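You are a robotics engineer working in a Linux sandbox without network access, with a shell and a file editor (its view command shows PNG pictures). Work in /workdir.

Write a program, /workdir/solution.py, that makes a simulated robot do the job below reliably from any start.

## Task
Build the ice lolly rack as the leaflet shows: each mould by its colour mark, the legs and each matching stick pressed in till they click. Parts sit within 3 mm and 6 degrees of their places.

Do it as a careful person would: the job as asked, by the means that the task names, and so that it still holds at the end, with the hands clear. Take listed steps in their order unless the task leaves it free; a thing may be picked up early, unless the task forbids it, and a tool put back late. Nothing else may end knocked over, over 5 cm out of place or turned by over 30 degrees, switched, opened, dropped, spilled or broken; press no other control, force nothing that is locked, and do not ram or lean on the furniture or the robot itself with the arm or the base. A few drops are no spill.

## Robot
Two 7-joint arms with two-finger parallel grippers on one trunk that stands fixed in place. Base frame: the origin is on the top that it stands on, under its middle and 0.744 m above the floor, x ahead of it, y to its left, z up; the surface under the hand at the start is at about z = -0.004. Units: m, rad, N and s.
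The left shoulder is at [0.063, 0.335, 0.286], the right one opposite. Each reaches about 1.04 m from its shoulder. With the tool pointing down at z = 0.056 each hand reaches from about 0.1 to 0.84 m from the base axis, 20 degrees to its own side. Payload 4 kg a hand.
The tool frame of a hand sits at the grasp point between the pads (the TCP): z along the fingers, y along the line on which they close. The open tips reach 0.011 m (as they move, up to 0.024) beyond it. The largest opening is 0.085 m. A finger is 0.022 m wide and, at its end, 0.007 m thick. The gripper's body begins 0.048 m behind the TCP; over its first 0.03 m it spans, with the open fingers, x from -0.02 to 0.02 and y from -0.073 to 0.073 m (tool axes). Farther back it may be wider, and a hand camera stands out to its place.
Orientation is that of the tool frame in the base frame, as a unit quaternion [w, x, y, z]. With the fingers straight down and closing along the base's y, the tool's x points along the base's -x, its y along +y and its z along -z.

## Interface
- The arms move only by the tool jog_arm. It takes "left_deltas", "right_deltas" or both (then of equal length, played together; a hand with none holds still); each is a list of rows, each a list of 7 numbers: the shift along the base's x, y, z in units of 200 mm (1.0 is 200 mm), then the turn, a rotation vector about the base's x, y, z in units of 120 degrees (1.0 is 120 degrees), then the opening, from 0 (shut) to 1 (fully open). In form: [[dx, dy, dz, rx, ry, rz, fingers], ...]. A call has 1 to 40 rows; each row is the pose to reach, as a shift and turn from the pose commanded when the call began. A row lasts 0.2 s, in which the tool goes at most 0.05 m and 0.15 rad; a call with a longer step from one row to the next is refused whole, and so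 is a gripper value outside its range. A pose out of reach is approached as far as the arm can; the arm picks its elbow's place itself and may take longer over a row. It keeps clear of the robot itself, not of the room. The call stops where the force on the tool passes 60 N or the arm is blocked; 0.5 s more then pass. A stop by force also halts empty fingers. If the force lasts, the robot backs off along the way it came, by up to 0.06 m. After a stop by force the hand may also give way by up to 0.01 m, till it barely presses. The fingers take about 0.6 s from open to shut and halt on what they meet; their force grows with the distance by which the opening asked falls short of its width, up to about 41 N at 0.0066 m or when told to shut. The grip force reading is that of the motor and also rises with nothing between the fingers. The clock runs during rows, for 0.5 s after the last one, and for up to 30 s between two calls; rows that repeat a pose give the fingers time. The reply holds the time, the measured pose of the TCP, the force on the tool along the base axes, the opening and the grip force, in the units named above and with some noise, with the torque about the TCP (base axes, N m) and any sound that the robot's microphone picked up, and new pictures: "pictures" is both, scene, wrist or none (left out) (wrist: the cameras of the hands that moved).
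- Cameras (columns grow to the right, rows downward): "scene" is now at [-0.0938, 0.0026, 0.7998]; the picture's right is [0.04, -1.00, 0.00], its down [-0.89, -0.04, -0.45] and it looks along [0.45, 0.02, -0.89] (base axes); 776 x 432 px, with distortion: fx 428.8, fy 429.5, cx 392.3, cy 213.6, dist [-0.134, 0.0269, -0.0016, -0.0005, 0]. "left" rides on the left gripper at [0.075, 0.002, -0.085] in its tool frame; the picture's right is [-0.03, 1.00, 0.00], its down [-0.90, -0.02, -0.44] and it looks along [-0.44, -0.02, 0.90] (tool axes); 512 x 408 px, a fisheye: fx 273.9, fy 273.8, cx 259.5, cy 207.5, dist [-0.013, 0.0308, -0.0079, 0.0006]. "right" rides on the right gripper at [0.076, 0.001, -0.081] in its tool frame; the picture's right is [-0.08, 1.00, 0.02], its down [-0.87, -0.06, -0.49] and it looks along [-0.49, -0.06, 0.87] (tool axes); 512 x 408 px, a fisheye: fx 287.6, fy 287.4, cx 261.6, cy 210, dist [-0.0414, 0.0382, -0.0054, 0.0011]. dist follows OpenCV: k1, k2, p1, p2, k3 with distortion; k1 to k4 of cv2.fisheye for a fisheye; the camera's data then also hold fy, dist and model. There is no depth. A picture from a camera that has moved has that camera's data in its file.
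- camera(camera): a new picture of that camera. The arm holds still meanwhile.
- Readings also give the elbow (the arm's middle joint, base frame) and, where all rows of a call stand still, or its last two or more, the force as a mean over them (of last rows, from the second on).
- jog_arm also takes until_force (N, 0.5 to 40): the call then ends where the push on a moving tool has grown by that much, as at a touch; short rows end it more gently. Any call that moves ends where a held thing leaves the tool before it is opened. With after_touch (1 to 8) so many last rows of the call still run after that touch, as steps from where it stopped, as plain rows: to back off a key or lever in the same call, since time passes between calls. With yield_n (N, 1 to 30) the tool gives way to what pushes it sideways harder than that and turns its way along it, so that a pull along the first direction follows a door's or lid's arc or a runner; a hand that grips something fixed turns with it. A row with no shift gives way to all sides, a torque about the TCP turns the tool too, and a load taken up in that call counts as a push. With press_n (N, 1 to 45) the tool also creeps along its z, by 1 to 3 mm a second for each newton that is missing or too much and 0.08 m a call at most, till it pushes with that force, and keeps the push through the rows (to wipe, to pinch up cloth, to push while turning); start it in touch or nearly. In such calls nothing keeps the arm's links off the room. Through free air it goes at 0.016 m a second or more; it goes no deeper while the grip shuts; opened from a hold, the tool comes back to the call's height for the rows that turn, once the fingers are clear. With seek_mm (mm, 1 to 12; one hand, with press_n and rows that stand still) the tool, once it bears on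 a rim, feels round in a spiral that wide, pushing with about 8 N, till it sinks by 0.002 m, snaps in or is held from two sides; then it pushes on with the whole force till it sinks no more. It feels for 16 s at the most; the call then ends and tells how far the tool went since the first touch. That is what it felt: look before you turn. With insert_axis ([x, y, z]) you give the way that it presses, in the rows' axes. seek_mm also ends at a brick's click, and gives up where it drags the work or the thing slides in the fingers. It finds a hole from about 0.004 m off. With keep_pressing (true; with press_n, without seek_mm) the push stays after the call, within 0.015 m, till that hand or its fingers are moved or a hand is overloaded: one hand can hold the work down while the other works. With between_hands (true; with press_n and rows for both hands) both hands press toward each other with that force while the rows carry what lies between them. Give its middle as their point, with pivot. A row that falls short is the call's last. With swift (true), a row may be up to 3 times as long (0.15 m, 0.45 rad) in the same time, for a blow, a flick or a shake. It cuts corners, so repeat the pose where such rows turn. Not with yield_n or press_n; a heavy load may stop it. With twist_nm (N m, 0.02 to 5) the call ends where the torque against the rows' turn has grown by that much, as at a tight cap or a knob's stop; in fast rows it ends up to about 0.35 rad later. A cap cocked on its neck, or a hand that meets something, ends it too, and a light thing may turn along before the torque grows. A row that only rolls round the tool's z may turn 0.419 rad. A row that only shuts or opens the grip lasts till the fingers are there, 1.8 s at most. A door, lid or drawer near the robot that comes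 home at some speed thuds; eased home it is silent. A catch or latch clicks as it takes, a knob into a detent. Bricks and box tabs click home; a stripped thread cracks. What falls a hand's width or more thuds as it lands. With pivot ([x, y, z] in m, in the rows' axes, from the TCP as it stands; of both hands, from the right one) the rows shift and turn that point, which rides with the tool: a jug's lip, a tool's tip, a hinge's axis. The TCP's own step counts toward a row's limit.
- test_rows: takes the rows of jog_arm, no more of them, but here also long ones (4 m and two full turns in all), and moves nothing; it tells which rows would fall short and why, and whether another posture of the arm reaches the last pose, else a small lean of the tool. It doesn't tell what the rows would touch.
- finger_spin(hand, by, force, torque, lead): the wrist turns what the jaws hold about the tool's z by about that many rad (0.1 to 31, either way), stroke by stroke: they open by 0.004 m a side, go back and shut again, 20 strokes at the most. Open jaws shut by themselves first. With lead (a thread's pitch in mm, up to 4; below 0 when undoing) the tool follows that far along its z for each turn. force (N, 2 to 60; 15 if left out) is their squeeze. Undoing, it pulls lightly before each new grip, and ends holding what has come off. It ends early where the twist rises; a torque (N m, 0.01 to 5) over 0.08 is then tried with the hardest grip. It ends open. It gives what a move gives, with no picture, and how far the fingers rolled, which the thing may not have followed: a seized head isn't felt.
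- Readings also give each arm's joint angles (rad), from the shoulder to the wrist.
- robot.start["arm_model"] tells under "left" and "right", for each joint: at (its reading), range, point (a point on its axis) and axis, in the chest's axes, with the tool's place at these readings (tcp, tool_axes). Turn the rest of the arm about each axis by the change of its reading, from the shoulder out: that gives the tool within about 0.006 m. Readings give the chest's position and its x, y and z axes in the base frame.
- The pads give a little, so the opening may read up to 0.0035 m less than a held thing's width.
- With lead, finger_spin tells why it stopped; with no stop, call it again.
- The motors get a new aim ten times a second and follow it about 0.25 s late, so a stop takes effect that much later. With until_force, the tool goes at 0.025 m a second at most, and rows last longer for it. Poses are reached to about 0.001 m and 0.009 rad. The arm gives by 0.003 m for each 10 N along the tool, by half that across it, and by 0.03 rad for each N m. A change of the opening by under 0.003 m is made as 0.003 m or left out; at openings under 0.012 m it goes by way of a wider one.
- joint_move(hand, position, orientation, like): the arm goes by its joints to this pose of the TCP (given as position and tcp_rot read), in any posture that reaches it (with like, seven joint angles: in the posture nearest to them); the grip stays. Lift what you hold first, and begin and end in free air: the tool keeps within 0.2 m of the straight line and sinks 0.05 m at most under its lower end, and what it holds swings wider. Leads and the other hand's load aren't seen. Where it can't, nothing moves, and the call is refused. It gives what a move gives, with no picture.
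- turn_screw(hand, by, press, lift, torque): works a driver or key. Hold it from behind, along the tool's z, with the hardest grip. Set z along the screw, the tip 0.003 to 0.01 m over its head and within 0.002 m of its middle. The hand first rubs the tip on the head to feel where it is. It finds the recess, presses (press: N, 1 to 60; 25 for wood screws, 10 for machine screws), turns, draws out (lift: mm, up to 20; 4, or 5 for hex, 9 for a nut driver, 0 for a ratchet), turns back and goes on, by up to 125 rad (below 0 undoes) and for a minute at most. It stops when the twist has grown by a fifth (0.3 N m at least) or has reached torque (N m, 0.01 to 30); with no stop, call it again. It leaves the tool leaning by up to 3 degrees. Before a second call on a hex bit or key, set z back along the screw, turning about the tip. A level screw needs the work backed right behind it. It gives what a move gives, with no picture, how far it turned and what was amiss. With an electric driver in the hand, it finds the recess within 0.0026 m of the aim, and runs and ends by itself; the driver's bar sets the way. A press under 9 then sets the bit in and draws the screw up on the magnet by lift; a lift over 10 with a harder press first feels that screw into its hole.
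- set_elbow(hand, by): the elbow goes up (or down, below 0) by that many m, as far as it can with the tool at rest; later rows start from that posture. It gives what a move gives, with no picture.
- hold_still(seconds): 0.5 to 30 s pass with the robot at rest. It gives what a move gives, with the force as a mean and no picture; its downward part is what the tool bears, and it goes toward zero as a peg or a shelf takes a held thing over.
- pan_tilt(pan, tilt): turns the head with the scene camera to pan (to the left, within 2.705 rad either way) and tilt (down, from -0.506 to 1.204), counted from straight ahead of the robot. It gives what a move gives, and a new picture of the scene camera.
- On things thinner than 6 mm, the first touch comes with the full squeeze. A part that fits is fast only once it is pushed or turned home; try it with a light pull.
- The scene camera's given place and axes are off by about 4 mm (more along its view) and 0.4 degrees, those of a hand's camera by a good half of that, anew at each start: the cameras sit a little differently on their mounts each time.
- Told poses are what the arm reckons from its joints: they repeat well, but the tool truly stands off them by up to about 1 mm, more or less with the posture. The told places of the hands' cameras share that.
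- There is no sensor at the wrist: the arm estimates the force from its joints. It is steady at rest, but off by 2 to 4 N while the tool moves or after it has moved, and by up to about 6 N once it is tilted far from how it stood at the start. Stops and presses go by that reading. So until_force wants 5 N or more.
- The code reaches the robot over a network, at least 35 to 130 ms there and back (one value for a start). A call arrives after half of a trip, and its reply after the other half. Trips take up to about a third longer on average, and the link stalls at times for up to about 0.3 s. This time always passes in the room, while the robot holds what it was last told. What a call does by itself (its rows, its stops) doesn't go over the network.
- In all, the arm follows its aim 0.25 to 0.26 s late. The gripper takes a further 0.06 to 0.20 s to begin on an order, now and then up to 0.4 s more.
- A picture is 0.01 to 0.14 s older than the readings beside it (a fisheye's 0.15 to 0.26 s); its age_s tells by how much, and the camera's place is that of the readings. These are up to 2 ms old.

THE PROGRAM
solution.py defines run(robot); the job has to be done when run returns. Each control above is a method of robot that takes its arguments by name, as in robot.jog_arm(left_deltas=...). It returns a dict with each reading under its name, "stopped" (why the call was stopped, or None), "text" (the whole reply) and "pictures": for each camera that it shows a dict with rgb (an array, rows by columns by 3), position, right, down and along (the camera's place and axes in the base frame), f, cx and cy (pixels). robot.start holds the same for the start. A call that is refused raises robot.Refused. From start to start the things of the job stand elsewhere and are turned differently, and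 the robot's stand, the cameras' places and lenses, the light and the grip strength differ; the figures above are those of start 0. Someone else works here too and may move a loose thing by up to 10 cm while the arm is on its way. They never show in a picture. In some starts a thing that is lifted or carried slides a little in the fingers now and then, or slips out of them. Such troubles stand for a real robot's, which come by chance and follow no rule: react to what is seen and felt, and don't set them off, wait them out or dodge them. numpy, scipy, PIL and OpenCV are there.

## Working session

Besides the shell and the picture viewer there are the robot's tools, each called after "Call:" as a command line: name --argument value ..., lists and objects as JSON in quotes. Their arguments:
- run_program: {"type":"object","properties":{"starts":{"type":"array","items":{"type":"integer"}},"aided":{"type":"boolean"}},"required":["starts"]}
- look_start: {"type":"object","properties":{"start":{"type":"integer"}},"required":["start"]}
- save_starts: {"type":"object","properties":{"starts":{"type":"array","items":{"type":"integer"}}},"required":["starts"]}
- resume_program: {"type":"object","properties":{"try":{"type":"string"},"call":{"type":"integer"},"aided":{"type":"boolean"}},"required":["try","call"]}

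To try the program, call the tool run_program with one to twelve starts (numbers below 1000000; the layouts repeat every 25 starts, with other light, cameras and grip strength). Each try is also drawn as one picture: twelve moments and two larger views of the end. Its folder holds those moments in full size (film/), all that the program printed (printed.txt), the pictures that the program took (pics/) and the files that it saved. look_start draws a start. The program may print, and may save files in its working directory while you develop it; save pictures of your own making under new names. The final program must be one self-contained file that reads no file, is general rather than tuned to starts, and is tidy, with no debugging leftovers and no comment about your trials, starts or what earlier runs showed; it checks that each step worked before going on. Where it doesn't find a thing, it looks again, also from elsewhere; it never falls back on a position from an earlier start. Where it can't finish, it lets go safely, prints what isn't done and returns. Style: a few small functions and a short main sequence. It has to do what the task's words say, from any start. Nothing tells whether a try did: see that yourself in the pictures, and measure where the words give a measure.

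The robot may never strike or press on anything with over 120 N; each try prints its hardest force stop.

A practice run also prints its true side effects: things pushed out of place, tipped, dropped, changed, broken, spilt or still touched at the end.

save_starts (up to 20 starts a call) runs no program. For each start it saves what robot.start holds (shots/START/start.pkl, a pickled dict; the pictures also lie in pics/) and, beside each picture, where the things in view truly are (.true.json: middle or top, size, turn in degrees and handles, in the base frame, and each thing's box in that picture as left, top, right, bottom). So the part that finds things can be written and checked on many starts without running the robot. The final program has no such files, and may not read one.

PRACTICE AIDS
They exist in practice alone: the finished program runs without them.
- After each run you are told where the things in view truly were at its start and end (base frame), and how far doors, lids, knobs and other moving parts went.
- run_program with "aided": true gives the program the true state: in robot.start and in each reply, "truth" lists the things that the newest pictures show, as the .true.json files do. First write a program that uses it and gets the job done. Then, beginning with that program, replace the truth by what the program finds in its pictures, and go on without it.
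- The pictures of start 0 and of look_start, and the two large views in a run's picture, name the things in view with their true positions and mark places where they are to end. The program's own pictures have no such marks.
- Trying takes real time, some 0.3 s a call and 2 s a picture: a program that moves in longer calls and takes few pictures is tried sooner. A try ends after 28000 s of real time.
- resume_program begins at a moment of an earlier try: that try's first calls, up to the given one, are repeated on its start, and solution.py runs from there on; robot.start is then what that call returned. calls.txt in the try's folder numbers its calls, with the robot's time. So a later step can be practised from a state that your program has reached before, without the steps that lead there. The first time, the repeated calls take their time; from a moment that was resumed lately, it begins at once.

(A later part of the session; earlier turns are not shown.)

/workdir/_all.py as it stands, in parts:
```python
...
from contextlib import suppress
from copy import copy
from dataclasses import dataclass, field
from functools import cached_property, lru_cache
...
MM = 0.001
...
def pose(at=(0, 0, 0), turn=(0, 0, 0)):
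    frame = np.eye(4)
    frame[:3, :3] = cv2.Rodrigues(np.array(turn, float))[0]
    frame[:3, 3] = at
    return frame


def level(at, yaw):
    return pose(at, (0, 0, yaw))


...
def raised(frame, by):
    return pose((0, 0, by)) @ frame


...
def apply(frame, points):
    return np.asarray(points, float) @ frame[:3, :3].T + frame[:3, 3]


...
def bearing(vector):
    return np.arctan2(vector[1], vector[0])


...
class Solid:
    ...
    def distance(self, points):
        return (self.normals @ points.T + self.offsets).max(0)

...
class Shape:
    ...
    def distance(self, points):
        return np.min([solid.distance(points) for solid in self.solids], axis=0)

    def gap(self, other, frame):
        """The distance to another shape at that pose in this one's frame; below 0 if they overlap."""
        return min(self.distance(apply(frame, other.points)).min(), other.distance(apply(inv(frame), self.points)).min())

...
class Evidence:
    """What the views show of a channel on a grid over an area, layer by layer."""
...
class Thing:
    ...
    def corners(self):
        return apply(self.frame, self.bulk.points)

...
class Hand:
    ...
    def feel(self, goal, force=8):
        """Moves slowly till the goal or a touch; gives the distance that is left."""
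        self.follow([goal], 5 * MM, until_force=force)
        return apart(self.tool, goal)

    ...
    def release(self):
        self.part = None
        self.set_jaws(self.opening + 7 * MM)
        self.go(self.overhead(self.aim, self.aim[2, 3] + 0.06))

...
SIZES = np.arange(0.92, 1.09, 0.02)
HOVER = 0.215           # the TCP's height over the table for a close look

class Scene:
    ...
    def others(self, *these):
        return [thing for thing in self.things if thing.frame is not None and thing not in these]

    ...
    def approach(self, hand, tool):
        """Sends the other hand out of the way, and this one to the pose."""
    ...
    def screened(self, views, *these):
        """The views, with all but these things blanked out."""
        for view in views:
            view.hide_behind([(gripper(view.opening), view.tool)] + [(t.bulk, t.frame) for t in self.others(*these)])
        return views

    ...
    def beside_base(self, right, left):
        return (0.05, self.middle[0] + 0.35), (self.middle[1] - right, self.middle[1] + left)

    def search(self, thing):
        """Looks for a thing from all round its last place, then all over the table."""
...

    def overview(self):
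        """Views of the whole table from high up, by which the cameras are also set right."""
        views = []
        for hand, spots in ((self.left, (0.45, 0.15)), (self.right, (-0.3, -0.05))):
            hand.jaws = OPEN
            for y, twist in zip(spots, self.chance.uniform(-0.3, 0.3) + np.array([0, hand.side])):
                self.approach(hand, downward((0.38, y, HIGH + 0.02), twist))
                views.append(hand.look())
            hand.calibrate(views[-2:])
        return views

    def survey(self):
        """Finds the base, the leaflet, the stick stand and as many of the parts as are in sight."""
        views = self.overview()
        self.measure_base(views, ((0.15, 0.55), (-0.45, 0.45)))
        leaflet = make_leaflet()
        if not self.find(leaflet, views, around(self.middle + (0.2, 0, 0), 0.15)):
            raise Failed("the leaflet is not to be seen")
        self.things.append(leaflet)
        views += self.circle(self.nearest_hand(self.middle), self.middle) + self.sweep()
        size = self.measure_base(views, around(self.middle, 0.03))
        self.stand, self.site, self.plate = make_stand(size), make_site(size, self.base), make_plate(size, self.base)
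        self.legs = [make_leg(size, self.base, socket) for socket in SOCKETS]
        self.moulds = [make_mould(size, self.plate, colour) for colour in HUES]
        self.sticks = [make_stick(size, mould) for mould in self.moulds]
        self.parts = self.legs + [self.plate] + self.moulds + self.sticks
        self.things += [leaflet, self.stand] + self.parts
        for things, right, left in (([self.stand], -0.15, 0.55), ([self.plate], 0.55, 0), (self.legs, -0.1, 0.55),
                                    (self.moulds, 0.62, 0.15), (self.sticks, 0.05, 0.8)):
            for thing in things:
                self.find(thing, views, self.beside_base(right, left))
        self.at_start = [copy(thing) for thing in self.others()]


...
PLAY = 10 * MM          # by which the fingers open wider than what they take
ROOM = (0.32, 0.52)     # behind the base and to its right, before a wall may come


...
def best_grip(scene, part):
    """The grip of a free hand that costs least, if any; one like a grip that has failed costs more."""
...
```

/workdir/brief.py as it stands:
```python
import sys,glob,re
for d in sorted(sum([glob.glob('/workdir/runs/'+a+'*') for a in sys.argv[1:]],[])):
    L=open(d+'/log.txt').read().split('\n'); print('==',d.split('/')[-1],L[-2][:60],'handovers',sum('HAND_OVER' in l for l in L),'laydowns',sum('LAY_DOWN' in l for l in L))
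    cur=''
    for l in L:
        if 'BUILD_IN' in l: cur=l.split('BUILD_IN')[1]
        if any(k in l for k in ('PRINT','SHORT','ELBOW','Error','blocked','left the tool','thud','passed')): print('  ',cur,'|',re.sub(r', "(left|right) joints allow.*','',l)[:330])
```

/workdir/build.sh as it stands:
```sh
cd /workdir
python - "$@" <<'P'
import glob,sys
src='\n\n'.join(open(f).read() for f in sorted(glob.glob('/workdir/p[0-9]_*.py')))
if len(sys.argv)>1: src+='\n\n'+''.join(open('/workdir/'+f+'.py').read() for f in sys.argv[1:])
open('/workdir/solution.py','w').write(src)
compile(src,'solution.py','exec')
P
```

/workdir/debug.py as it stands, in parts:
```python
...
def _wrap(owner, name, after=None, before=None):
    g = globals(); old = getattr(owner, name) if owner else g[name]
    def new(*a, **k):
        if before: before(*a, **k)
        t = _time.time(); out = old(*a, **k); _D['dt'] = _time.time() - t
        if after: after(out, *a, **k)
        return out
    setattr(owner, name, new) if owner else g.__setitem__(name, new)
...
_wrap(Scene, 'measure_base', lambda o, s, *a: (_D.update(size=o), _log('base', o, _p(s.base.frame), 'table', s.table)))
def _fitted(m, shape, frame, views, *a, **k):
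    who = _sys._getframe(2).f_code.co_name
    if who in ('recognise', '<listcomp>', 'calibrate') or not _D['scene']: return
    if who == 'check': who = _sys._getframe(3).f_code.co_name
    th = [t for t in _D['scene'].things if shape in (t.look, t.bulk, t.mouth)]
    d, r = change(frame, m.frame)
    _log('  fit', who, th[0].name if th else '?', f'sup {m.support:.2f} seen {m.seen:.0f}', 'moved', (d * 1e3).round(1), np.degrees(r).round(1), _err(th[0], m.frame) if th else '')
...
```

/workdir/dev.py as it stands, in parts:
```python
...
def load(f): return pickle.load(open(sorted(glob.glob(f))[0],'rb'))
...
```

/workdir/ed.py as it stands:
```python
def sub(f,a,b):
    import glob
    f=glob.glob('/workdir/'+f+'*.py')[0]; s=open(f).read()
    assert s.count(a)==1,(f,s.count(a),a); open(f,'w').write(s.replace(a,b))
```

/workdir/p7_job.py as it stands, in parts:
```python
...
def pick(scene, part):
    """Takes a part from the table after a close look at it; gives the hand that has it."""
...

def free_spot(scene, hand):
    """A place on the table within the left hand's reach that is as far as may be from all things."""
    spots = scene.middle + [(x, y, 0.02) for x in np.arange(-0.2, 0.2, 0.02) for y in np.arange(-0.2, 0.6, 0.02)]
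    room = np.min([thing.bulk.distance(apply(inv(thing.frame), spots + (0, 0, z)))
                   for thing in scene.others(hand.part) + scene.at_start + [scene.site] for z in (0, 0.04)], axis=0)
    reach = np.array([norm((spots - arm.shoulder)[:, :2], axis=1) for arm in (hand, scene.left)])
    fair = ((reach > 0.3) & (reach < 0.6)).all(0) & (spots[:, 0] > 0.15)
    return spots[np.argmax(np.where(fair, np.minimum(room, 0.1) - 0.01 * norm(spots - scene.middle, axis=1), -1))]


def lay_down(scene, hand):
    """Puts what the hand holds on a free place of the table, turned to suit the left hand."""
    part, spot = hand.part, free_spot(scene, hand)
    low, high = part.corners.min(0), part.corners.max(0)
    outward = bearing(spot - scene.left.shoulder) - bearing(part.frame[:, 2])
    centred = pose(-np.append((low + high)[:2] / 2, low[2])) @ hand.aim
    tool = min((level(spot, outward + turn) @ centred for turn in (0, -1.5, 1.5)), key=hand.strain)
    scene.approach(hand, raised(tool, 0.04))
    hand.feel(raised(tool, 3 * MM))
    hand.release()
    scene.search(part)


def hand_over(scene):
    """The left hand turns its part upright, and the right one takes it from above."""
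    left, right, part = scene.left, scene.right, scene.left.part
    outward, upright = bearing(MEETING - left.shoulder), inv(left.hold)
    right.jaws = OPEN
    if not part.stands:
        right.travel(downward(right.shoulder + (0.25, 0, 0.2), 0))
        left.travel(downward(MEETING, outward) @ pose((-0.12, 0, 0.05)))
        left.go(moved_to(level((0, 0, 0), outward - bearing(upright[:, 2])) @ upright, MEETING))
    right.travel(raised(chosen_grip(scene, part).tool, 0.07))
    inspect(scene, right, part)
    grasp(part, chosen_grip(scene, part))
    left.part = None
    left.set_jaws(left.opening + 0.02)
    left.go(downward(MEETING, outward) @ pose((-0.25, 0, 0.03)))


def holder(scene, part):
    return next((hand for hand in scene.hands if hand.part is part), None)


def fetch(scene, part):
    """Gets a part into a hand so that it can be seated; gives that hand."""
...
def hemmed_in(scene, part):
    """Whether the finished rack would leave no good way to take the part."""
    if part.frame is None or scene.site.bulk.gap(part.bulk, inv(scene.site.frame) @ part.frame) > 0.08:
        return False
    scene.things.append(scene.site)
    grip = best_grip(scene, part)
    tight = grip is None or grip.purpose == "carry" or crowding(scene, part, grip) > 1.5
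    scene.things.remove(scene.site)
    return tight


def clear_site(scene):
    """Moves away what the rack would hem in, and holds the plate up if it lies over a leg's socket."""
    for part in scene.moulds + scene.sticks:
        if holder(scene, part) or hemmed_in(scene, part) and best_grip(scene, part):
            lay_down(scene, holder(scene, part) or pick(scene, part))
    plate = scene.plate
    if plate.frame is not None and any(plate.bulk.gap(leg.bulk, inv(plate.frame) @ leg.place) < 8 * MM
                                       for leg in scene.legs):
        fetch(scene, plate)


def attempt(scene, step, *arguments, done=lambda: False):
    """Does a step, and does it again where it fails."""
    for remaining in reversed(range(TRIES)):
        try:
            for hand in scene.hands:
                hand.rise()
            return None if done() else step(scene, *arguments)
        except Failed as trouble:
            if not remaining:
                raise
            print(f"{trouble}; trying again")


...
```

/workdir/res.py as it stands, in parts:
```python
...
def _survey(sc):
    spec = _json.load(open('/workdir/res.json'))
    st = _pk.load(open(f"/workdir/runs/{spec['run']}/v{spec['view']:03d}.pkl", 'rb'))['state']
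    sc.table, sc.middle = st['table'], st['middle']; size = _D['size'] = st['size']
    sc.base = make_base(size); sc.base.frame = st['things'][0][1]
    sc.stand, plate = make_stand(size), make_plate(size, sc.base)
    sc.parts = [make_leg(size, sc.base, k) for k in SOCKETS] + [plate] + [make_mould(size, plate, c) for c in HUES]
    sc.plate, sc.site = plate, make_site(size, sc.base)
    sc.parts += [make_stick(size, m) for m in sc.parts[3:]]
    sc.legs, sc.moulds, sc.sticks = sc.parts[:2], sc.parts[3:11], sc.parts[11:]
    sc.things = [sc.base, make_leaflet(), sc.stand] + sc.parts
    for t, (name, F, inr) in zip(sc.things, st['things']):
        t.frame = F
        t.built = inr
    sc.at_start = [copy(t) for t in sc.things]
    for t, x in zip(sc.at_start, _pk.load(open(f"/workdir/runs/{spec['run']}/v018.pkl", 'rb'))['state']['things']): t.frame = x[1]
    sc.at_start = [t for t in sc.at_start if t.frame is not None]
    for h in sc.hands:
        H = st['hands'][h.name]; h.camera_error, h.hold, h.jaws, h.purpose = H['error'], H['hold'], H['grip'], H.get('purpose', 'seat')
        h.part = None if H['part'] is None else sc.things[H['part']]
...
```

View /workdir/v/m.png

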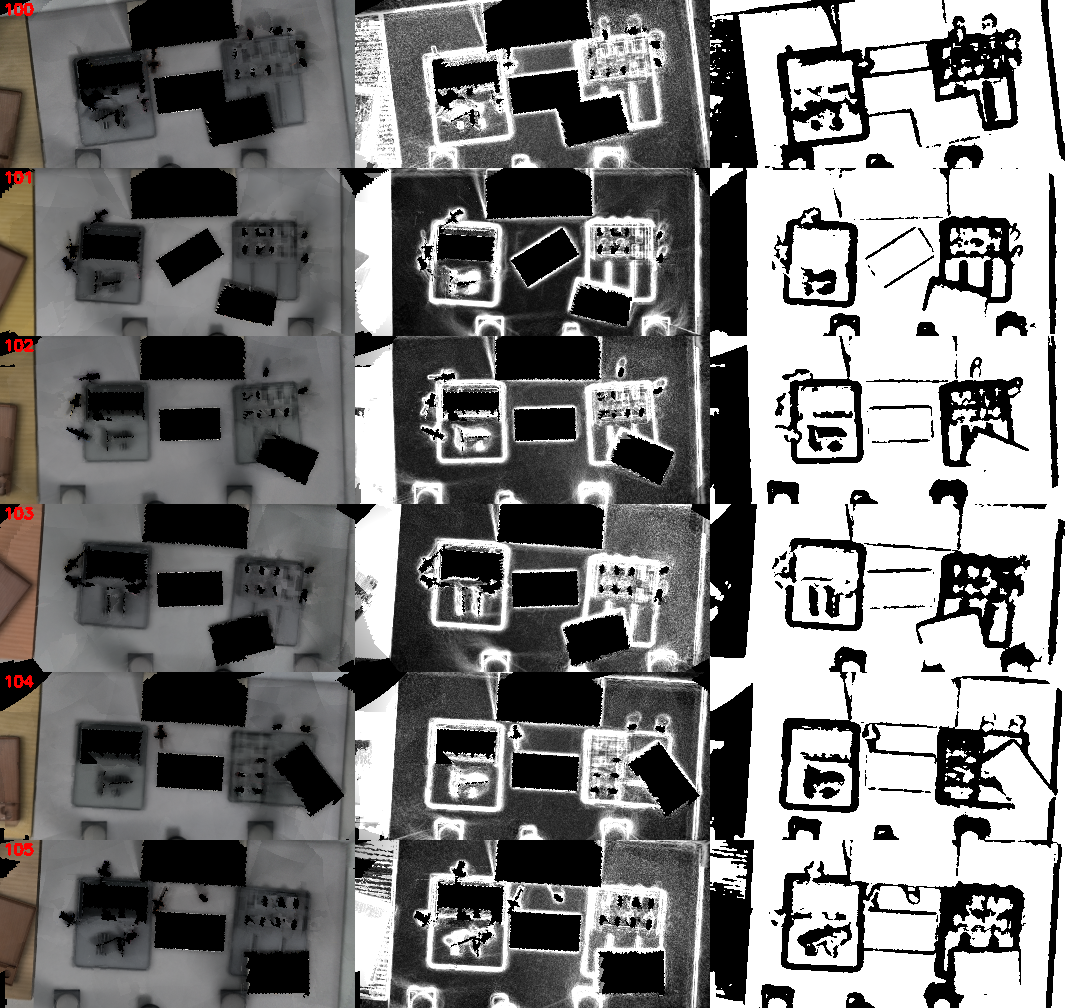

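```bash
cd /workdir && cat > /tmp/e.py <<'E'
from ed import sub
sub('p5_','''        self.at_start = [copy(thing) for thing in self.others()]
''','''        self.map_ground(views)
''')
sub('p5_','''    def overview(self):''','''    def map_ground(self, views):
        """Notes for spots all over the table how far it is bare around them."""
        evidence = Evidence(self.screened(views), "plain", self.beside_base(0.6, 0.7), 4 * MM, 0)
        layer = evidence.layer(round(self.table / evidence.step))
        bare = (layer < 0) & (cv2.blur(layer, (3, 3)) > np.median(layer) - 0.2)
        self.bare = cv2.distanceTransform(bare.astype(np.uint8), cv2.DIST_L2, 5)[::3, ::3].ravel() * evidence.step
        self.spots = np.array(list(product(evidence.xs[::3], evidence.ys[::3], [self.table])))

    def free_spot(self, part, hands):
        """A bare place on the table, clear of all other things, that these hands reach."""
        room = np.min([thing.bulk.distance(apply(inv(thing.frame), self.spots + (0, 0, z))) - z / 3
                       for thing in self.others(part) + [self.site] for z in (0.02, 0.06)] + [self.bare], axis=0)
        reach = np.array([norm((self.spots - hand.shoulder)[:, :2], axis=1) for hand in hands])
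        x, y, _ = (self.spots - self.middle).T
        fair = ((reach > 0.28) & (reach < 0.6)).all(0) & (x < ROOM[0] - 0.1) & (-y < ROOM[1] - 0.1)
        worth = np.minimum(room, 0.08) - 0.01 * norm(self.spots - part.frame[:3, 3], axis=1)
        return self.spots[np.argmax(np.where(fair & (self.spots[:, 0] > 0.16), worth, -1))]

    def overview(self):''')
sub('p6_','''ROOM = (0.32, 0.52)     # behind the base and to its right, before a wall may come
''','')
sub('p5_','''HOVER = 0.215 ''','''ROOM = (0.32, 0.52)     # behind the base and to its right, before a wall may come
HOVER = 0.215 ''')
sub('p1_','from copy import copy\n','')
s=open('p7_job.py').read()
a=s.index('def free_spot'); b=s.index('def hand_over')
s=s[:a]+'''def lay_down(scene, hand):
    """Puts what the hand holds on a free place of the table; what lies is turned to suit the left hand."""
    part = hand.part
    spot = scene.free_spot(part, [hand] if part.stands else [hand, scene.left])
    low, high = part.corners.min(0), part.corners.max(0)
    outward = bearing(spot - scene.left.shoulder) - bearing(part.frame[:, 2])
    centred = pose(-np.append((low + high)[:2] / 2, low[2])) @ hand.aim
    tool = min((level(spot, outward + turn) @ centred for turn in (0, -1.5, 1.5)), key=hand.strain)
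    scene.approach(hand, raised(tool, 0.03))
    hand.feel(raised(tool, -3 * MM if part.stands else 3 * MM))
    hand.release()
    scene.search(part)


'''+s[b:]
a=s.index('def clear_site'); b=s.index('def attempt')
s=s[:a]+'''def in_way_of(plate, part):
    """Whether the plate would catch a standing part as it is lifted."""
    return plate.frame is not None and part.stands and any(
        plate.bulk.gap(part.bulk, inv(raised(plate.frame, by)) @ part.frame) < 3 * MM for by in np.arange(0, 0.1, 0.02))


def clear_site(scene):
    """Moves away what is in the way or would be hemmed in; holds the plate up if it lies over a leg's socket."""
    plate = scene.plate
    for part in scene.moulds + scene.sticks:
        if holder(scene, part):
            lay_down(scene, holder(scene, part))
        elif part.frame is not None and (in_way_of(plate, part) or hemmed_in(scene, part)) and best_grip(scene, part):
            lay_down(scene, pick(scene, part))
    if plate.frame is not None and any(plate.bulk.gap(leg.bulk, inv(plate.frame) @ leg.place) < 8 * MM
                                       for leg in scene.legs):
        fetch(scene, plate)


'''+s[b:]
s=s.replace('if part.frame is None or scene.site.bulk.gap','if scene.site.bulk.gap')
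open('p7_job.py','w').write(s)
sub('res','''    sc.at_start = [copy(t) for t in sc.things]
    for t, x in zip(sc.at_start, _pk.load(open(f"/workdir/runs/{spec['run']}/v018.pkl", 'rb'))['state']['things']): t.frame = x[1]
    sc.at_start = [t for t in sc.at_start if t.frame is not None]
''','''    sc.bare, sc.spots = _pk.load(open(f"/workdir/runs/{spec['run']}/ground.pkl", 'rb'))
''')
sub('debug','''def _fitted(''','''_wrap(Scene, 'map_ground', lambda o, s, *a: _pk.dump((s.bare, s.spots), open('ground.pkl', 'wb')))
def _fitted(''')
E
PYTHONPATH=. python /tmp/e.py; (python sv.py 100 102 104 > a.txt 2>&1 &  python sv.py 101 103 105 > b.txt 2>&1; wait); cat a.txt b.txt; (python dry.py 100 102 104 > a.txt 2>&1 &  python dry.py 101 103 105 > b.txt 2>&1; wait); cat a.txt b.txt
```

```text
100 table err 1.3 size err -0.003 yelS:0.32/3mm
102 table err 0.4 size err 0.001
104 table err 0.2 size err 0.001
101 table err -0.8 size err -0.003
103 table err -0.7 size err 0.006
105 table err -0.9 size err -0.001
100 [ 0.3451 -0.0757 -0.0027]
   pink stick right carry (280.1,101.3,27.0 yaw 11.2 tilt 180.0) w 24 cost 2.57 crowd 0.00 twist -0.9 at [ 0. -7. 34.] rack 0
     laid (162.4,-45.7,18.9 yaw 15.0 tilt 106.8) gap 54
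   orange stick left pass (510.1,69.9,24.1 yaw -175.7 tilt 167.4) w 15 cost 1.01 crowd 2.92 twist -2.5 at [  0.  -2. -50.] rack 0
     laid (556.3,482.4,17.7 yaw 106.7 tilt 76.6) gap 65
      REACH left 0.242 (230.5,330.4,59.6 yaw -31.2 tilt 167.4)
      REACH left 0.237 (225.9,329.8,59.6 yaw -31.2 tilt 167.4)
      REACH left 0.233 (221.4,329.2,59.6 yaw -31.2 tilt 167.4)
      REACH left 0.233 (221.4,329.2,59.6 yaw -31.2 tilt 167.4)
      REACH left 0.238 (221.4,329.2,73.6 yaw -31.2 tilt 167.4)
   yellow stick left carry (496.3,355.1,48.3 yaw 15.0 tilt 180.0) w 24 cost 2.50 crowd 0.00 twist 0.2 at [ 0. -9. 30.] rack 17
     laid (567.8,455.7,19.3 yaw 103.8 tilt 75.2) gap 44
102 [ 0.3594 -0.1361 -0.0086]
104 [ 0.3131 -0.0502 -0.0068]
     laid (162.0,49.8,91.9 yaw -11.6 tilt 0.1) gap 54
101 [ 0.3547  0.112  -0.0028]
   pink stick right carry (286.3,313.7,30.4 yaw -10.3 tilt 180.0) w 21 cost 2.62 crowd 0.00 twist -1.4 at [-1. -7. 30.] rack 0
     laid (191.8,74.0,18.2 yaw -57.9 tilt 109.5) gap 25
   purple stick left carry (536.7,449.6,22.5 yaw -50.5 tilt 180.0) w 21 cost 2.67 crowd 0.00 twist -1.1 at [-0. -4. 37.] rack 13
     laid (552.6,635.6,17.6 yaw 121.6 tilt 108.5) gap 47
   yellow stick left pass (446.3,588.3,43.9 yaw -174.7 tilt 180.0) w 13 cost 1.04 crowd 0.00 twist 2.7 at [  0.  -9. -53.] rack 17
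103 [ 0.3723  0.1356 -0.0057]
     laid (164.9,640.6,15.4 yaw 161.5 tilt 107.6) gap 127
   blue stick left carry (413.7,619.0,22.7 yaw 63.8 tilt 154.8) w 22 cost 2.88 crowd 0.00 twist 0.4 at [ 0. -5. 22.] rack 12
     laid (310.1,675.1,15.2 yaw 143.8 tilt 107.4) gap 63
   yellow stick left carry (452.9,623.5,20.1 yaw -44.7 tilt 180.0) w 22 cost 2.62 crowd 0.00 twist -1.4 at [ 0. -7. 32.] rack 17
     laid (217.6,664.8,15.8 yaw 70.2 tilt 108.2) gap 139
105 [ 0.3461 -0.1592 -0.0099]
   orange stick right carry (514.7,-66.5,25.1 yaw 153.5 tilt 180.0) w 15 cost 2.54 crowd 0.03 twist 2.2 at [  0.  -9. -64.] rack 0
     laid (171.2,-68.3,10.3 yaw 99.7 tilt 91.2) gap 45
   pink stick left carry (294.2,81.0,22.3 yaw -1.5 tilt 154.8) w 31 cost 4.08 crowd 0.14 twist 0.8 at [ 2. -1. 40.] rack 1
     laid (172.1,-201.5,12.3 yaw 96.4 tilt 107.4) gap 42
   blue stick left carry (409.3,344.9,14.4 yaw 60.9 tilt 180.0) w 24 cost 2.58 crowd 0.00 twist 1.0 at [ 0. -7. 34.] rack 12
     laid (506.9,374.7,11.5 yaw 95.0 tilt 106.4) gap 72
   purple stick left carry (578.8,183.4,16.5 yaw -13.7 tilt 180.0) w 60 cost 2.96 crowd 0.33 twist 0.0 at [ -0. -14.   5.] rack 13
     laid (507.1,376.3,12.5 yaw 95.0 tilt 107.7) gap 74
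```

```bash
cd /workdir && sh build.sh debug && du -sh runs && df -h . | tail -1
```

```text
830M	runs
/dev/vda        252G  2.4G   79G   3% /
```

Call:
run_program --starts '[100,101,102,103,104,105]' --aided true

```text
start 100: the program ran to its end; ended at 1550 s after 768 calls; force stops 2, the hardest at 75 N; side effects: none; picture: runs/018_start100/film.png
truly, at the start (base frame, m): rack plate middle [0.238, -0.272, 0.025], turned -77.0 degrees; red mould middle [0.574, -0.317, 0.05], turned -77.0 degrees; orange mould middle [0.43, -0.391, 0.055], turned -86.0 degrees; yellow mould middle [0.533, -0.517, 0.05], turned -34.0 degrees; green mould middle [0.423, -0.328, 0.055], turned 97.0 degrees; teal mould middle [0.463, -0.529, 0.05], turned -60.0 degrees; blue mould middle [0.587, -0.429, 0.05], turned -173.0 degrees; purple mould middle [0.415, -0.264, 0.055], turned 97.0 degrees; pink mould middle [0.498, -0.254, 0.055], turned 85.0 degrees; rack leg middle [0.25, 0.257, 0.054], turned 26.0 degrees; rack leg middle [0.244, 0.188, 0.054], turned 96.0 degrees; red stick middle [0.365, 0.201, 0.066], turned -66.0 degrees; orange stick middle [0.467, 0.065, 0.011], turned -29.0 degrees; yellow stick middle [0.458, 0.343, 0.022], turned -168.0 degrees; green stick middle [0.448, 0.211, 0.066], turned -78.0 degrees; teal stick middle [0.358, 0.264, 0.066], turned 97.0 degrees
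truly, at the end (base frame, m): rack plate middle [0.344, -0.076, 0.111], turned -83.0 degrees; red mould middle [0.294, 0.003, 0.069], turned -83.0 degrees; orange mould middle [0.301, -0.052, 0.069], turned -83.0 degrees; yellow mould middle [0.308, -0.107, 0.069], turned -83.0 degrees; green mould middle [0.315, -0.163, 0.069], turned 97.0 degrees; teal mould middle [0.371, 0.012, 0.069], turned -83.0 degrees; blue mould middle [0.377, -0.043, 0.069], turned -83.0 degrees; purple mould middle [0.384, -0.098, 0.069], turned 97.0 degrees; pink mould middle [0.392, -0.153, 0.069], turned 97.0 degrees; rack leg middle [0.329, 0.045, 0.056], turned -83.0 degrees; rack leg middle [0.359, -0.198, 0.056], turned 97.0 degrees; red stick middle [0.295, 0.003, 0.112], turned -83.0 degrees; orange stick middle [0.301, -0.052, 0.112], turned 97.0 degrees; yellow stick middle [0.308, -0.107, 0.112], turned 97.0 degrees; green stick middle [0.316, -0.163, 0.112], turned -83.0 degrees; teal stick middle [0.371, 0.012, 0.112], turned 97.0 degrees

start 101: the program ran to its end; ended at 709 s after 336 calls; force stops 0; side effects: none; picture: runs/018_start101/film.png
truly, at the start (base frame, m): rack plate middle [0.174, -0.115, 0.021], turned -103.0 degrees; red mould middle [0.384, -0.215, 0.05], turned -97.0 degrees; orange mould middle [0.456, -0.103, 0.05], turned -90.0 degrees; yellow mould middle [0.444, -0.347, 0.045], turned -114.0 degrees; green mould middle [0.456, -0.159, 0.05], turned 103.0 degrees; teal mould middle [0.354, -0.345, 0.045], turned -129.0 degrees; blue mould middle [0.383, -0.103, 0.05], turned 89.0 degrees; purple mould middle [0.456, -0.215, 0.05], turned -90.0 degrees; pink mould middle [0.383, -0.159, 0.05], turned 90.0 degrees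; rack leg middle [0.256, 0.489, 0.049], turned 88.0 degrees; rack leg middle [0.257, 0.416, 0.049], turned -176.0 degrees; red stick middle [0.432, 0.339, 0.059], turned 92.0 degrees; orange stick middle [0.363, 0.399, 0.059], turned -88.0 degrees; yellow stick middle [0.403, 0.584, 0.016], turned -175.0 degrees; green stick middle [0.366, 0.455, 0.059], turned 106.0 degrees; teal stick middle [0.435, 0.395, 0.059], turned -90.0 degrees
truly, at the end (base frame, m): rack plate middle [0.174, -0.115, 0.021], turned -103.0 degrees; red mould middle [0.384, -0.215, 0.05], turned -97.0 degrees; orange mould middle [0.456, -0.103, 0.05], turned -90.0 degrees; yellow mould middle [0.444, -0.347, 0.045], turned -114.0 degrees; green mould middle [0.456, -0.159, 0.05], turned 103.0 degrees; teal mould middle [0.354, -0.345, 0.045], turned -129.0 degrees; blue mould middle [0.383, -0.103, 0.05], turned 89.0 degrees; purple mould middle [0.456, -0.215, 0.05], turned -90.0 degrees; pink mould middle [0.383, -0.159, 0.05], turned 90.0 degrees; rack leg middle [0.263, 0.546, 0.013], turned 87.0 degrees; rack leg middle [0.298, 0.202, 0.05], turned 122.0 degrees; red stick middle [0.433, 0.343, 0.059], turned 90.0 degrees; orange stick middle [0.365, 0.405, 0.059], turned -89.0 degrees; yellow stick middle [0.404, 0.589, 0.016], turned -168.0 degrees; green stick middle [0.37, 0.461, 0.059], turned 104.0 degrees; teal stick middle [0.438, 0.399, 0.059], turned -91.0 degrees

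start 102: the program ran to its end; ended at 897 s after 452 calls; force stops 0; side effects: none; picture: runs/018_start102/film.png
truly, at the start (base frame, m): rack plate middle [0.233, -0.516, 0.019], turned -114.0 degrees; red mould middle [0.405, -0.468, 0.043], turned 89.0 degrees; orange mould middle [0.474, -0.408, 0.043], turned 89.0 degrees; yellow mould middle [0.493, -0.589, 0.038], turned 22.0 degrees; green mould middle [0.409, -0.524, 0.043], turned 83.0 degrees; teal mould middle [0.398, -0.357, 0.043], turned 94.0 degrees; blue mould middle [0.567, -0.441, 0.038], turned 73.0 degrees; purple mould middle [0.47, -0.352, 0.043], turned -86.0 degrees; pink mould middle [0.402, -0.413, 0.043], turned -82.0 degrees; rack leg middle [0.298, 0.194, 0.043], turned 91.0 degrees; rack leg middle [0.309, 0.124, 0.043], turned -178.0 degrees; red stick middle [0.475, 0.075, 0.052], turned -108.0 degrees; orange stick middle [0.402, 0.13, 0.052], turned -101.0 degrees; yellow stick middle [0.433, 0.327, 0.009], turned -21.0 degrees; green stick middle [0.403, 0.074, 0.052], turned -85.0 degrees; teal stick middle [0.402, 0.185, 0.052], turned -83.0 degrees
truly, at the end (base frame, m): rack plate middle [0.361, -0.137, 0.092], turned -88.0 degrees; red mould middle [0.325, -0.065, 0.055], turned 92.0 degrees; orange mould middle [0.326, -0.113, 0.055], turned 92.0 degrees; yellow mould middle [0.329, -0.162, 0.055], turned 91.0 degrees; green mould middle [0.329, -0.21, 0.055], turned 92.0 degrees; teal mould middle [0.392, -0.063, 0.055], turned 92.0 degrees; blue mould middle [0.393, -0.111, 0.055], turned 92.0 degrees; purple mould middle [0.395, -0.159, 0.055], turned -88.0 degrees; pink mould middle [0.395, -0.208, 0.055], turned -88.0 degrees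; rack leg middle [0.357, -0.03, 0.044], turned 92.0 degrees; rack leg middle [0.363, -0.242, 0.044], turned -88.0 degrees; red stick middle [0.325, -0.065, 0.093], turned -88.0 degrees; orange stick middle [0.326, -0.113, 0.093], turned -88.0 degrees; yellow stick middle [0.329, -0.162, 0.093], turned 91.0 degrees; green stick middle [0.33, -0.21, 0.093], turned -87.0 degrees; teal stick middle [0.393, -0.063, 0.093], turned -88.0 degrees

start 103: the program ran to its end; ended at 1052 s after 524 calls; force stops 0; side effects: none; picture: runs/018_start103/film.png
truly, at the start (base frame, m): rack plate middle [0.188, -0.076, 0.024], turned -74.0 degrees; red mould middle [0.37, -0.145, 0.05], turned -86.0 degrees; orange mould middle [0.376, -0.086, 0.05], turned 94.0 degrees; yellow mould middle [0.448, -0.344, 0.045], turned 23.0 degrees; green mould middle [0.448, -0.153, 0.05], turned 96.0 degrees; teal mould middle [0.354, -0.325, 0.045], turned -95.0 degrees; blue mould middle [0.453, -0.093, 0.05], turned 85.0 degrees; purple mould middle [0.365, -0.205, 0.05], turned -83.0 degrees; pink mould middle [0.442, -0.212, 0.05], turned 75.0 degrees; rack leg middle [0.329, 0.462, 0.05], turned 92.0 degrees; rack leg middle [0.311, 0.397, 0.05], turned -94.0 degrees; red stick middle [0.423, 0.399, 0.06], turned -82.0 degrees; orange stick middle [0.452, 0.297, 0.06], turned -66.0 degrees; yellow stick middle [0.481, 0.597, 0.014], turned 136.0 degrees; green stick middle [0.427, 0.458, 0.06], turned -100.0 degrees; teal stick middle [0.5, 0.394, 0.06], turned -76.0 degrees
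truly, at the end (base frame, m): rack plate middle [0.373, 0.136, 0.102], turned -88.0 degrees; red mould middle [0.333, 0.213, 0.063], turned -88.0 degrees; orange mould middle [0.336, 0.16, 0.063], turned 92.0 degrees; yellow mould middle [0.337, 0.109, 0.063], turned -88.0 degrees; green mould middle [0.339, 0.057, 0.063], turned 92.0 degrees; teal mould middle [0.407, 0.215, 0.063], turned -87.0 degrees; blue mould middle [0.408, 0.164, 0.063], turned 92.0 degrees; purple mould middle [0.409, 0.111, 0.063], turned -88.0 degrees; pink mould middle [0.411, 0.06, 0.063], turned 92.0 degrees; rack leg middle [0.369, 0.249, 0.051], turned 92.0 degrees; rack leg middle [0.378, 0.021, 0.051], turned -88.0 degrees; red stick middle [0.333, 0.213, 0.104], turned -88.0 degrees; orange stick middle [0.337, 0.16, 0.104], turned -88.0 degrees; yellow stick middle [0.337, 0.109, 0.103], turned 93.0 degrees; green stick middle [0.34, 0.057, 0.104], turned -88.0 degrees; teal stick middle [0.407, 0.215, 0.104], turned -87.0 degrees

start 104: the program ran to its end; ended at 1163 s after 558 calls; force stops 0; side effects: none; picture: runs/018_start104/film.png
truly, at the start (base frame, m): rack plate middle [0.292, -0.517, 0.024], turned 37.0 degrees; red mould middle [0.303, -0.25, 0.049], turned 169.0 degrees; orange mould middle [0.359, -0.333, 0.049], turned -177.0 degrees; yellow mould middle [0.483, -0.51, 0.044], turned -20.0 degrees; green mould middle [0.237, -0.326, 0.049], turned 176.0 degrees; teal mould middle [0.242, -0.247, 0.049], turned 4.0 degrees; blue mould middle [0.491, -0.397, 0.044], turned -169.0 degrees; purple mould middle [0.298, -0.329, 0.049], turned 176.0 degrees; pink mould middle [0.335, -0.445, 0.049], turned -159.0 degrees; rack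 leg middle [0.269, 0.293, 0.049], turned 83.0 degrees; rack leg middle [0.269, 0.22, 0.049], turned 5.0 degrees; red stick middle [0.454, 0.29, 0.059], turned -110.0 degrees; orange stick middle [0.445, 0.063, 0.012], turned 7.0 degrees; yellow stick middle [0.458, 0.35, 0.059], turned 103.0 degrees; green stick middle [0.375, 0.295, 0.059], turned -74.0 degrees; teal stick middle [0.451, 0.229, 0.059], turned 106.0 degrees
truly, at the end (base frame, m): rack plate middle [0.313, -0.05, 0.102], turned -94.0 degrees; red mould middle [0.281, 0.031, 0.063], turned 86.0 degrees; orange mould middle [0.278, -0.022, 0.063], turned -94.0 degrees; yellow mould middle [0.274, -0.074, 0.063], turned -94.0 degrees; green mould middle [0.272, -0.127, 0.063], turned 87.0 degrees; teal mould middle [0.354, 0.026, 0.063], turned -92.0 degrees; blue mould middle [0.352, -0.027, 0.063], turned -94.0 degrees; purple mould middle [0.348, -0.08, 0.063], turned 85.0 degrees; pink mould middle [0.345, -0.131, 0.063], turned 85.0 degrees; rack leg middle [0.32, 0.065, 0.05], turned 86.0 degrees; rack leg middle [0.306, -0.166, 0.05], turned 86.0 degrees; red stick middle [0.281, 0.031, 0.103], turned -94.0 degrees; orange stick middle [0.279, -0.022, 0.103], turned 86.0 degrees; yellow stick middle [0.275, -0.074, 0.103], turned 85.0 degrees; green stick middle [0.272, -0.128, 0.103], turned -93.0 degrees; teal stick middle [0.355, 0.026, 0.103], turned 88.0 degrees

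start 105: the program ran to its end; ended at 153 s after 61 calls; force stops 0; side effects: none; picture: runs/018_start105/film.png
truly, at the start (base frame, m): rack plate middle [0.192, -0.499, 0.023], turned -90.0 degrees; red mould middle [0.375, -0.578, 0.05], turned -108.0 degrees; orange mould middle [0.459, -0.586, 0.05], turned -95.0 degrees; yellow mould middle [0.381, -0.514, 0.05], turned -95.0 degrees; green mould middle [0.393, -0.386, 0.05], turned -86.0 degrees; teal mould middle [0.471, -0.458, 0.05], turned 85.0 degrees; blue mould middle [0.465, -0.522, 0.05], turned -106.0 degrees; purple mould middle [0.387, -0.45, 0.05], turned 85.0 degrees; pink mould middle [0.481, -0.211, 0.045], turned -42.0 degrees; rack leg middle [0.305, 0.17, 0.05], turned -159.0 degrees; rack leg middle [0.295, 0.106, 0.05], turned 87.0 degrees; red stick middle [0.419, 0.174, 0.061], turned 78.0 degrees; orange stick middle [0.467, -0.043, 0.01], turned -161.0 degrees; yellow stick middle [0.506, 0.234, 0.061], turned 87.0 degrees; green stick middle [0.415, 0.11, 0.061], turned 68.0 degrees; teal stick middle [0.499, 0.105, 0.061], turned 103.0 degrees
truly, at the end (base frame, m): rack plate middle [0.192, -0.499, 0.023], turned -90.0 degrees; red mould middle [0.375, -0.578, 0.05], turned -108.0 degrees; orange mould middle [0.459, -0.586, 0.05], turned -95.0 degrees; yellow mould middle [0.381, -0.514, 0.05], turned -95.0 degrees; green mould middle [0.393, -0.386, 0.05], turned -86.0 degrees; teal mould middle [0.471, -0.458, 0.05], turned 85.0 degrees; blue mould middle [0.465, -0.522, 0.05], turned -106.0 degrees; purple mould middle [0.387, -0.45, 0.05], turned 85.0 degrees; pink mould middle [0.481, -0.211, 0.045], turned -42.0 degrees; rack leg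 middle [0.305, 0.17, 0.05], turned -159.0 degrees; rack leg middle [0.295, 0.106, 0.05], turned 87.0 degrees; red stick middle [0.419, 0.174, 0.061], turned 78.0 degrees; orange stick middle [0.467, -0.043, 0.01], turned -161.0 degrees; yellow stick middle [0.506, 0.234, 0.061], turned 87.0 degrees; green stick middle [0.415, 0.11, 0.061], turned 68.0 degrees; teal stick middle [0.499, 0.105, 0.061], turned 103.0 degrees
CRASH
```

```bash
cd /workdir; python brief.py 018; tail -25 runs/018_start105/log.txt | cut -c1-220
```

```text
== 018_start100 [768 1550] END handovers 6 laydowns 8
    | [95 237]    SHORT left want (511.1,67.2,24.6 yaw -175.7 tilt 167.4) got (513.4,65.4,32.1 yaw -175.5 tilt 167.4) [0.515, 0.935, 0.11, 1.333, -0.232, 1.075, 2.754] ["left joints allow a turn about the tool's z of: [1.047, -6.283]"]
    leg | [152 367] PRINT the leg did not go home; trying again
    leg | [159 390] PRINT the leg did not go home; trying again
    leg | [166 411] PRINT the leg did not go home; trying again
    leg | [173 435] PRINT the leg did not go home; trying again
    blue stick | [456 958]    SHORT right want (449.1,-202.5,532.1 yaw 35.9 tilt 179.8) got (441.0,-210.3,529.3 yaw 34.1 tilt 179.2) [0.209, 0.291, -0.166, 0.787, 0.056, 2.051, 0.253] ['right hand out of reach, approached as far as the arm can: row 7 (row 7: joint 6 at its end (1 is at the shoulder); short by 0.012 m and 0.035 rad)'
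    blue stick | [457 960]    SHORT right want (449.1,-202.5,532.1 yaw 35.9 tilt 179.8) got (446.9,-204.2,532.3 yaw 35.9 tilt 178.0) [0.154, 0.307, -0.278, 0.761, 0.087, 2.049, 0.25] ["right joints allow a turn about the tool's z of: [0.0, 0.0]"]
    blue stick | [457 960] PRINT the right arm did not get where it should; trying again
    blue stick | [458 960]    SHORT right want (449.1,-202.5,532.1 yaw 35.9 tilt 179.8) got (446.7,-204.2,532.4 yaw 35.9 tilt 178.0) [0.154, 0.307, -0.278, 0.761, 0.087, 2.047, 0.25] ['right hand out of reach, approached as far as the arm can: row 2 (row 2: joint 6 at its end (1 is at the shoulder); short by 0.005 m and 0.052 rad)'
    blue stick | [459 962]    SHORT right want (449.1,-202.5,532.1 yaw 35.9 tilt 179.8) got (447.2,-203.9,530.6 yaw 35.8 tilt 178.3) [0.279, 0.3, -0.04, 0.764, -0.002, 2.051, 0.307] ["right joints allow a turn about the tool's z of: [3.491, -2.793]"]
    blue stick | [459 962] PRINT the right arm did not get where it should; trying again
    pink stick | [533 1104]    SHORT left want (293.8,12.8,340.0 yaw -54.2 tilt 180.0) got (373.8,-98.4,356.4 yaw -53.7 tilt 121.8) [-2.028, -0.042, -2.862, 2.168, -2.257, 0.129, 2.306] ["left hand out of reach, approached as far as the arm can: row 7 (row 7: the arm can't take that pose from this posture; short by 0.012 m and 0.087 rad)"
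    pink stick | [533 1104] PRINT the left arm did not get where it should; trying again
    red stick | [566 1168]    SHORT left want (295.7,2.3,159.4 yaw 7.2 tilt 179.6) got (294.5,4.4,158.7 yaw 7.1 tilt 179.7) [-1.829, -0.449, -2.56, 1.874, -0.305, 0.902, -0.71] ["left joints allow a turn about the tool's z of: [4.014, -3.142]"]
    orange stick | [589 1212]    SHORT left want (440.0,-190.0,370.0 yaw 125.8 tilt 72.4) got (432.5,-179.1,364.5 yaw 125.0 tilt 84.1) [-1.428, -1.096, -1.78, 2.239, -3.056, 1.424, 2.039] ['left hand out of reach, approached as far as the arm can: row 13 (row 13: joint 5 at its end (1 is at the shoulder); short by 0.005 m and 0.07 rad)'
    orange stick | [599 1233]    SHORT left want (293.8,12.8,340.0 yaw -54.2 tilt 180.0) got (370.6,-94.1,356.2 yaw -54.6 tilt 123.1) [-2.073, -0.026, -2.911, 2.161, -1.953, 0.099, 2.012] ["left hand out of reach, approached as far as the arm can: row 7 (row 7: the arm can't take that pose from this posture; short by 0.007 m and 0.052 rad)"
    orange stick | [599 1233] PRINT the left arm did not get where it should; trying again
    yellow stick | [628 1291]    left {} pos [0.593, 0.4542, 0.2821] F [1.1, -2.4, 0.5] open 0.0149 heard None the force on the tool passed its limit at 62 N (the readings are from after the stop)
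    yellow stick | [628 1291]    SHORT left want (598.7,463.5,67.9 yaw 13.7 tilt 179.8) got (593.0,454.2,282.1 yaw 10.7 tilt 173.0) [-2.953, -0.618, -2.272, 1.26, -0.517, 1.354, 0.454] ["left joints allow a turn about the tool's z of: [2.618, -3.84]", 'stops so far: 1, the hardest at 62 N', 'stopped in row 7 (left hand): the force on the tool pass
    yellow stick | [628 1291] PRINT the left arm did not get where it should; trying again
    yellow stick | [632 1296]    left {} pos [0.5933, 0.4629, 0.0883] F [1.8, -0.1, 1.8] open 0.0149 heard None the force on the tool passed its limit at 75 N (the readings are from after the stop)
    yellow stick | [632 1296]    SHORT left want (595.3,463.5,79.3 yaw 13.8 tilt 173.0) got (593.3,462.9,88.3 yaw 13.6 tilt 172.1) [-2.969, -0.843, -2.334, 1.578, -0.787, 0.915, 0.66] ["left joints allow a turn about the tool's z of: [2.443, -4.014]", 'stops so far: 2, the hardest at 75 N', 'stopped in row 6 (left hand): the force on the tool pass
    yellow stick | [632 1296] PRINT the left arm did not get where it should; trying again
    yellow stick | [719 1458]    SHORT left want (440.0,-190.0,370.0 yaw 125.8 tilt 72.5) got (432.5,-178.4,364.8 yaw 127.8 tilt 84.3) [-1.419, -1.138, -1.73, 2.241, -3.047, 1.431, 1.977] ['left hand out of reach, approached as far as the arm can: row 13 (row 13: joint 5 at its end (1 is at the shoulder); short by 0.005 m and 0.07 rad)'
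    yellow stick | [729 1478]    SHORT left want (293.8,12.8,340.0 yaw -54.2 tilt 180.0) got (370.1,-94.9,355.0 yaw -54.2 tilt 122.9) [-2.135, -0.028, -2.985, 2.166, -2.121, 0.087, 2.171] ["left hand out of reach, approached as far as the arm can: row 7 (row 7: the arm can't take that pose from this posture; short by 0.007 m and 0.052 rad)"
    yellow stick | [729 1478] PRINT the left arm did not get where it should; trying again
== 018_start101 [336 709] END handovers 0 laydowns 1
    leg | [158 363] PRINT the leg is not to be seen; trying again
    leg | [192 430] PRINT the leg is not to be seen; trying again
    leg | [227 499] PRINT the leg is not to be seen; trying again
    leg | [263 568] PRINT the leg is not to be seen; trying again
    leg | [299 637] PRINT the leg is not to be seen; trying again
    leg | [335 705] PRINT stopped, as the leg is not to be seen; not built in: leg, plate, teal mould, blue mould, purple mould, pink mould, red mould, orange mould, yellow mould, green mould, teal stick, blue stick, purple stick, pink stick, red stick, orange stick, yellow stick, green stick
== 018_start102 [452 897] END handovers 3 laydowns 0
== 018_start103 [524 1052] END handovers 3 laydowns 2
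    teal mould | [160 361]    SHORT right want (406.6,214.9,180.1 yaw 2.4 tilt 179.9) got (406.5,214.4,177.3 yaw 2.5 tilt 179.8) [0.953, 0.929, -0.136, 0.815, 0.108, 1.403, -1.011] ["right joints allow a turn about the tool's z of: [2.269, -4.363]"]
    pink stick | [426 860]    SHORT right want (411.7,60.6,150.4 yaw 2.2 tilt 179.4) got (409.9,60.8,148.4 yaw 2.2 tilt 179.8) [0.981, 0.658, 0.241, 1.464, -0.169, 1.042, -0.663] ["right joints allow a turn about the tool's z of: [2.967, -4.538]"]
== 018_start104 [558 1163] END handovers 1 laydowns 1
    blue stick | [347 725] PRINT something is in the way to the blue stick; trying again
== 018_start105 [61 152] END handovers 0 laydowns 0
    | AttributeError: 'NoneType' object has no attribute 'hand'
    try: _run(_Robot(robot))
         ~~~~^^^^^^^^^^^^^^^
  File "solution.py", line 1189, in run
    attempt(scene, clear_site)
    ~~~~~~~^^^^^^^^^^^^^^^^^^^
  File "solution.py", line 1168, in attempt
    return None if done() else step(scene, *arguments)
                               ~~~~^^^^^^^^^^^^^^^^^^^
  File "solution.py", line 1238, in new
    t = _time.time(); out = old(*a, **k); _D['dt'] = _time.time() - t
                            ~~~^^^^^^^^^
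  File "solution.py", line 1155, in clear_site
    elif part.frame is not None and (in_way_of(plate, part) or hemmed_in(scene, part)) and best_grip(scene, part):
                                                               ~~~~~~~~~^^^^^^^^^^^^^
  File "solution.py", line 1137, in hemmed_in
    grip = best_grip(scene, part)
  File "solution.py", line 1239, in new
    if after: after(out, *a, **k)
              ~~~~~^^^^^^^^^^^^^^
  File "solution.py", line 1268, in <lambda>
    _wrap(None, 'best_grip', lambda g, sc, part, *a: _log('  grip', part.name, g.hand.name, _p(g.tool), f"w {g.width*1e3:.1f} cost {g.cost:.2f} crowd {crowding(sc, part, g):.2f} {g.purpose} at {(apply(inv(part.frame) @ g
                                                                               ^^^^^^
AttributeError: 'NoneType' object has no attribute 'hand'

[61 152] END
```

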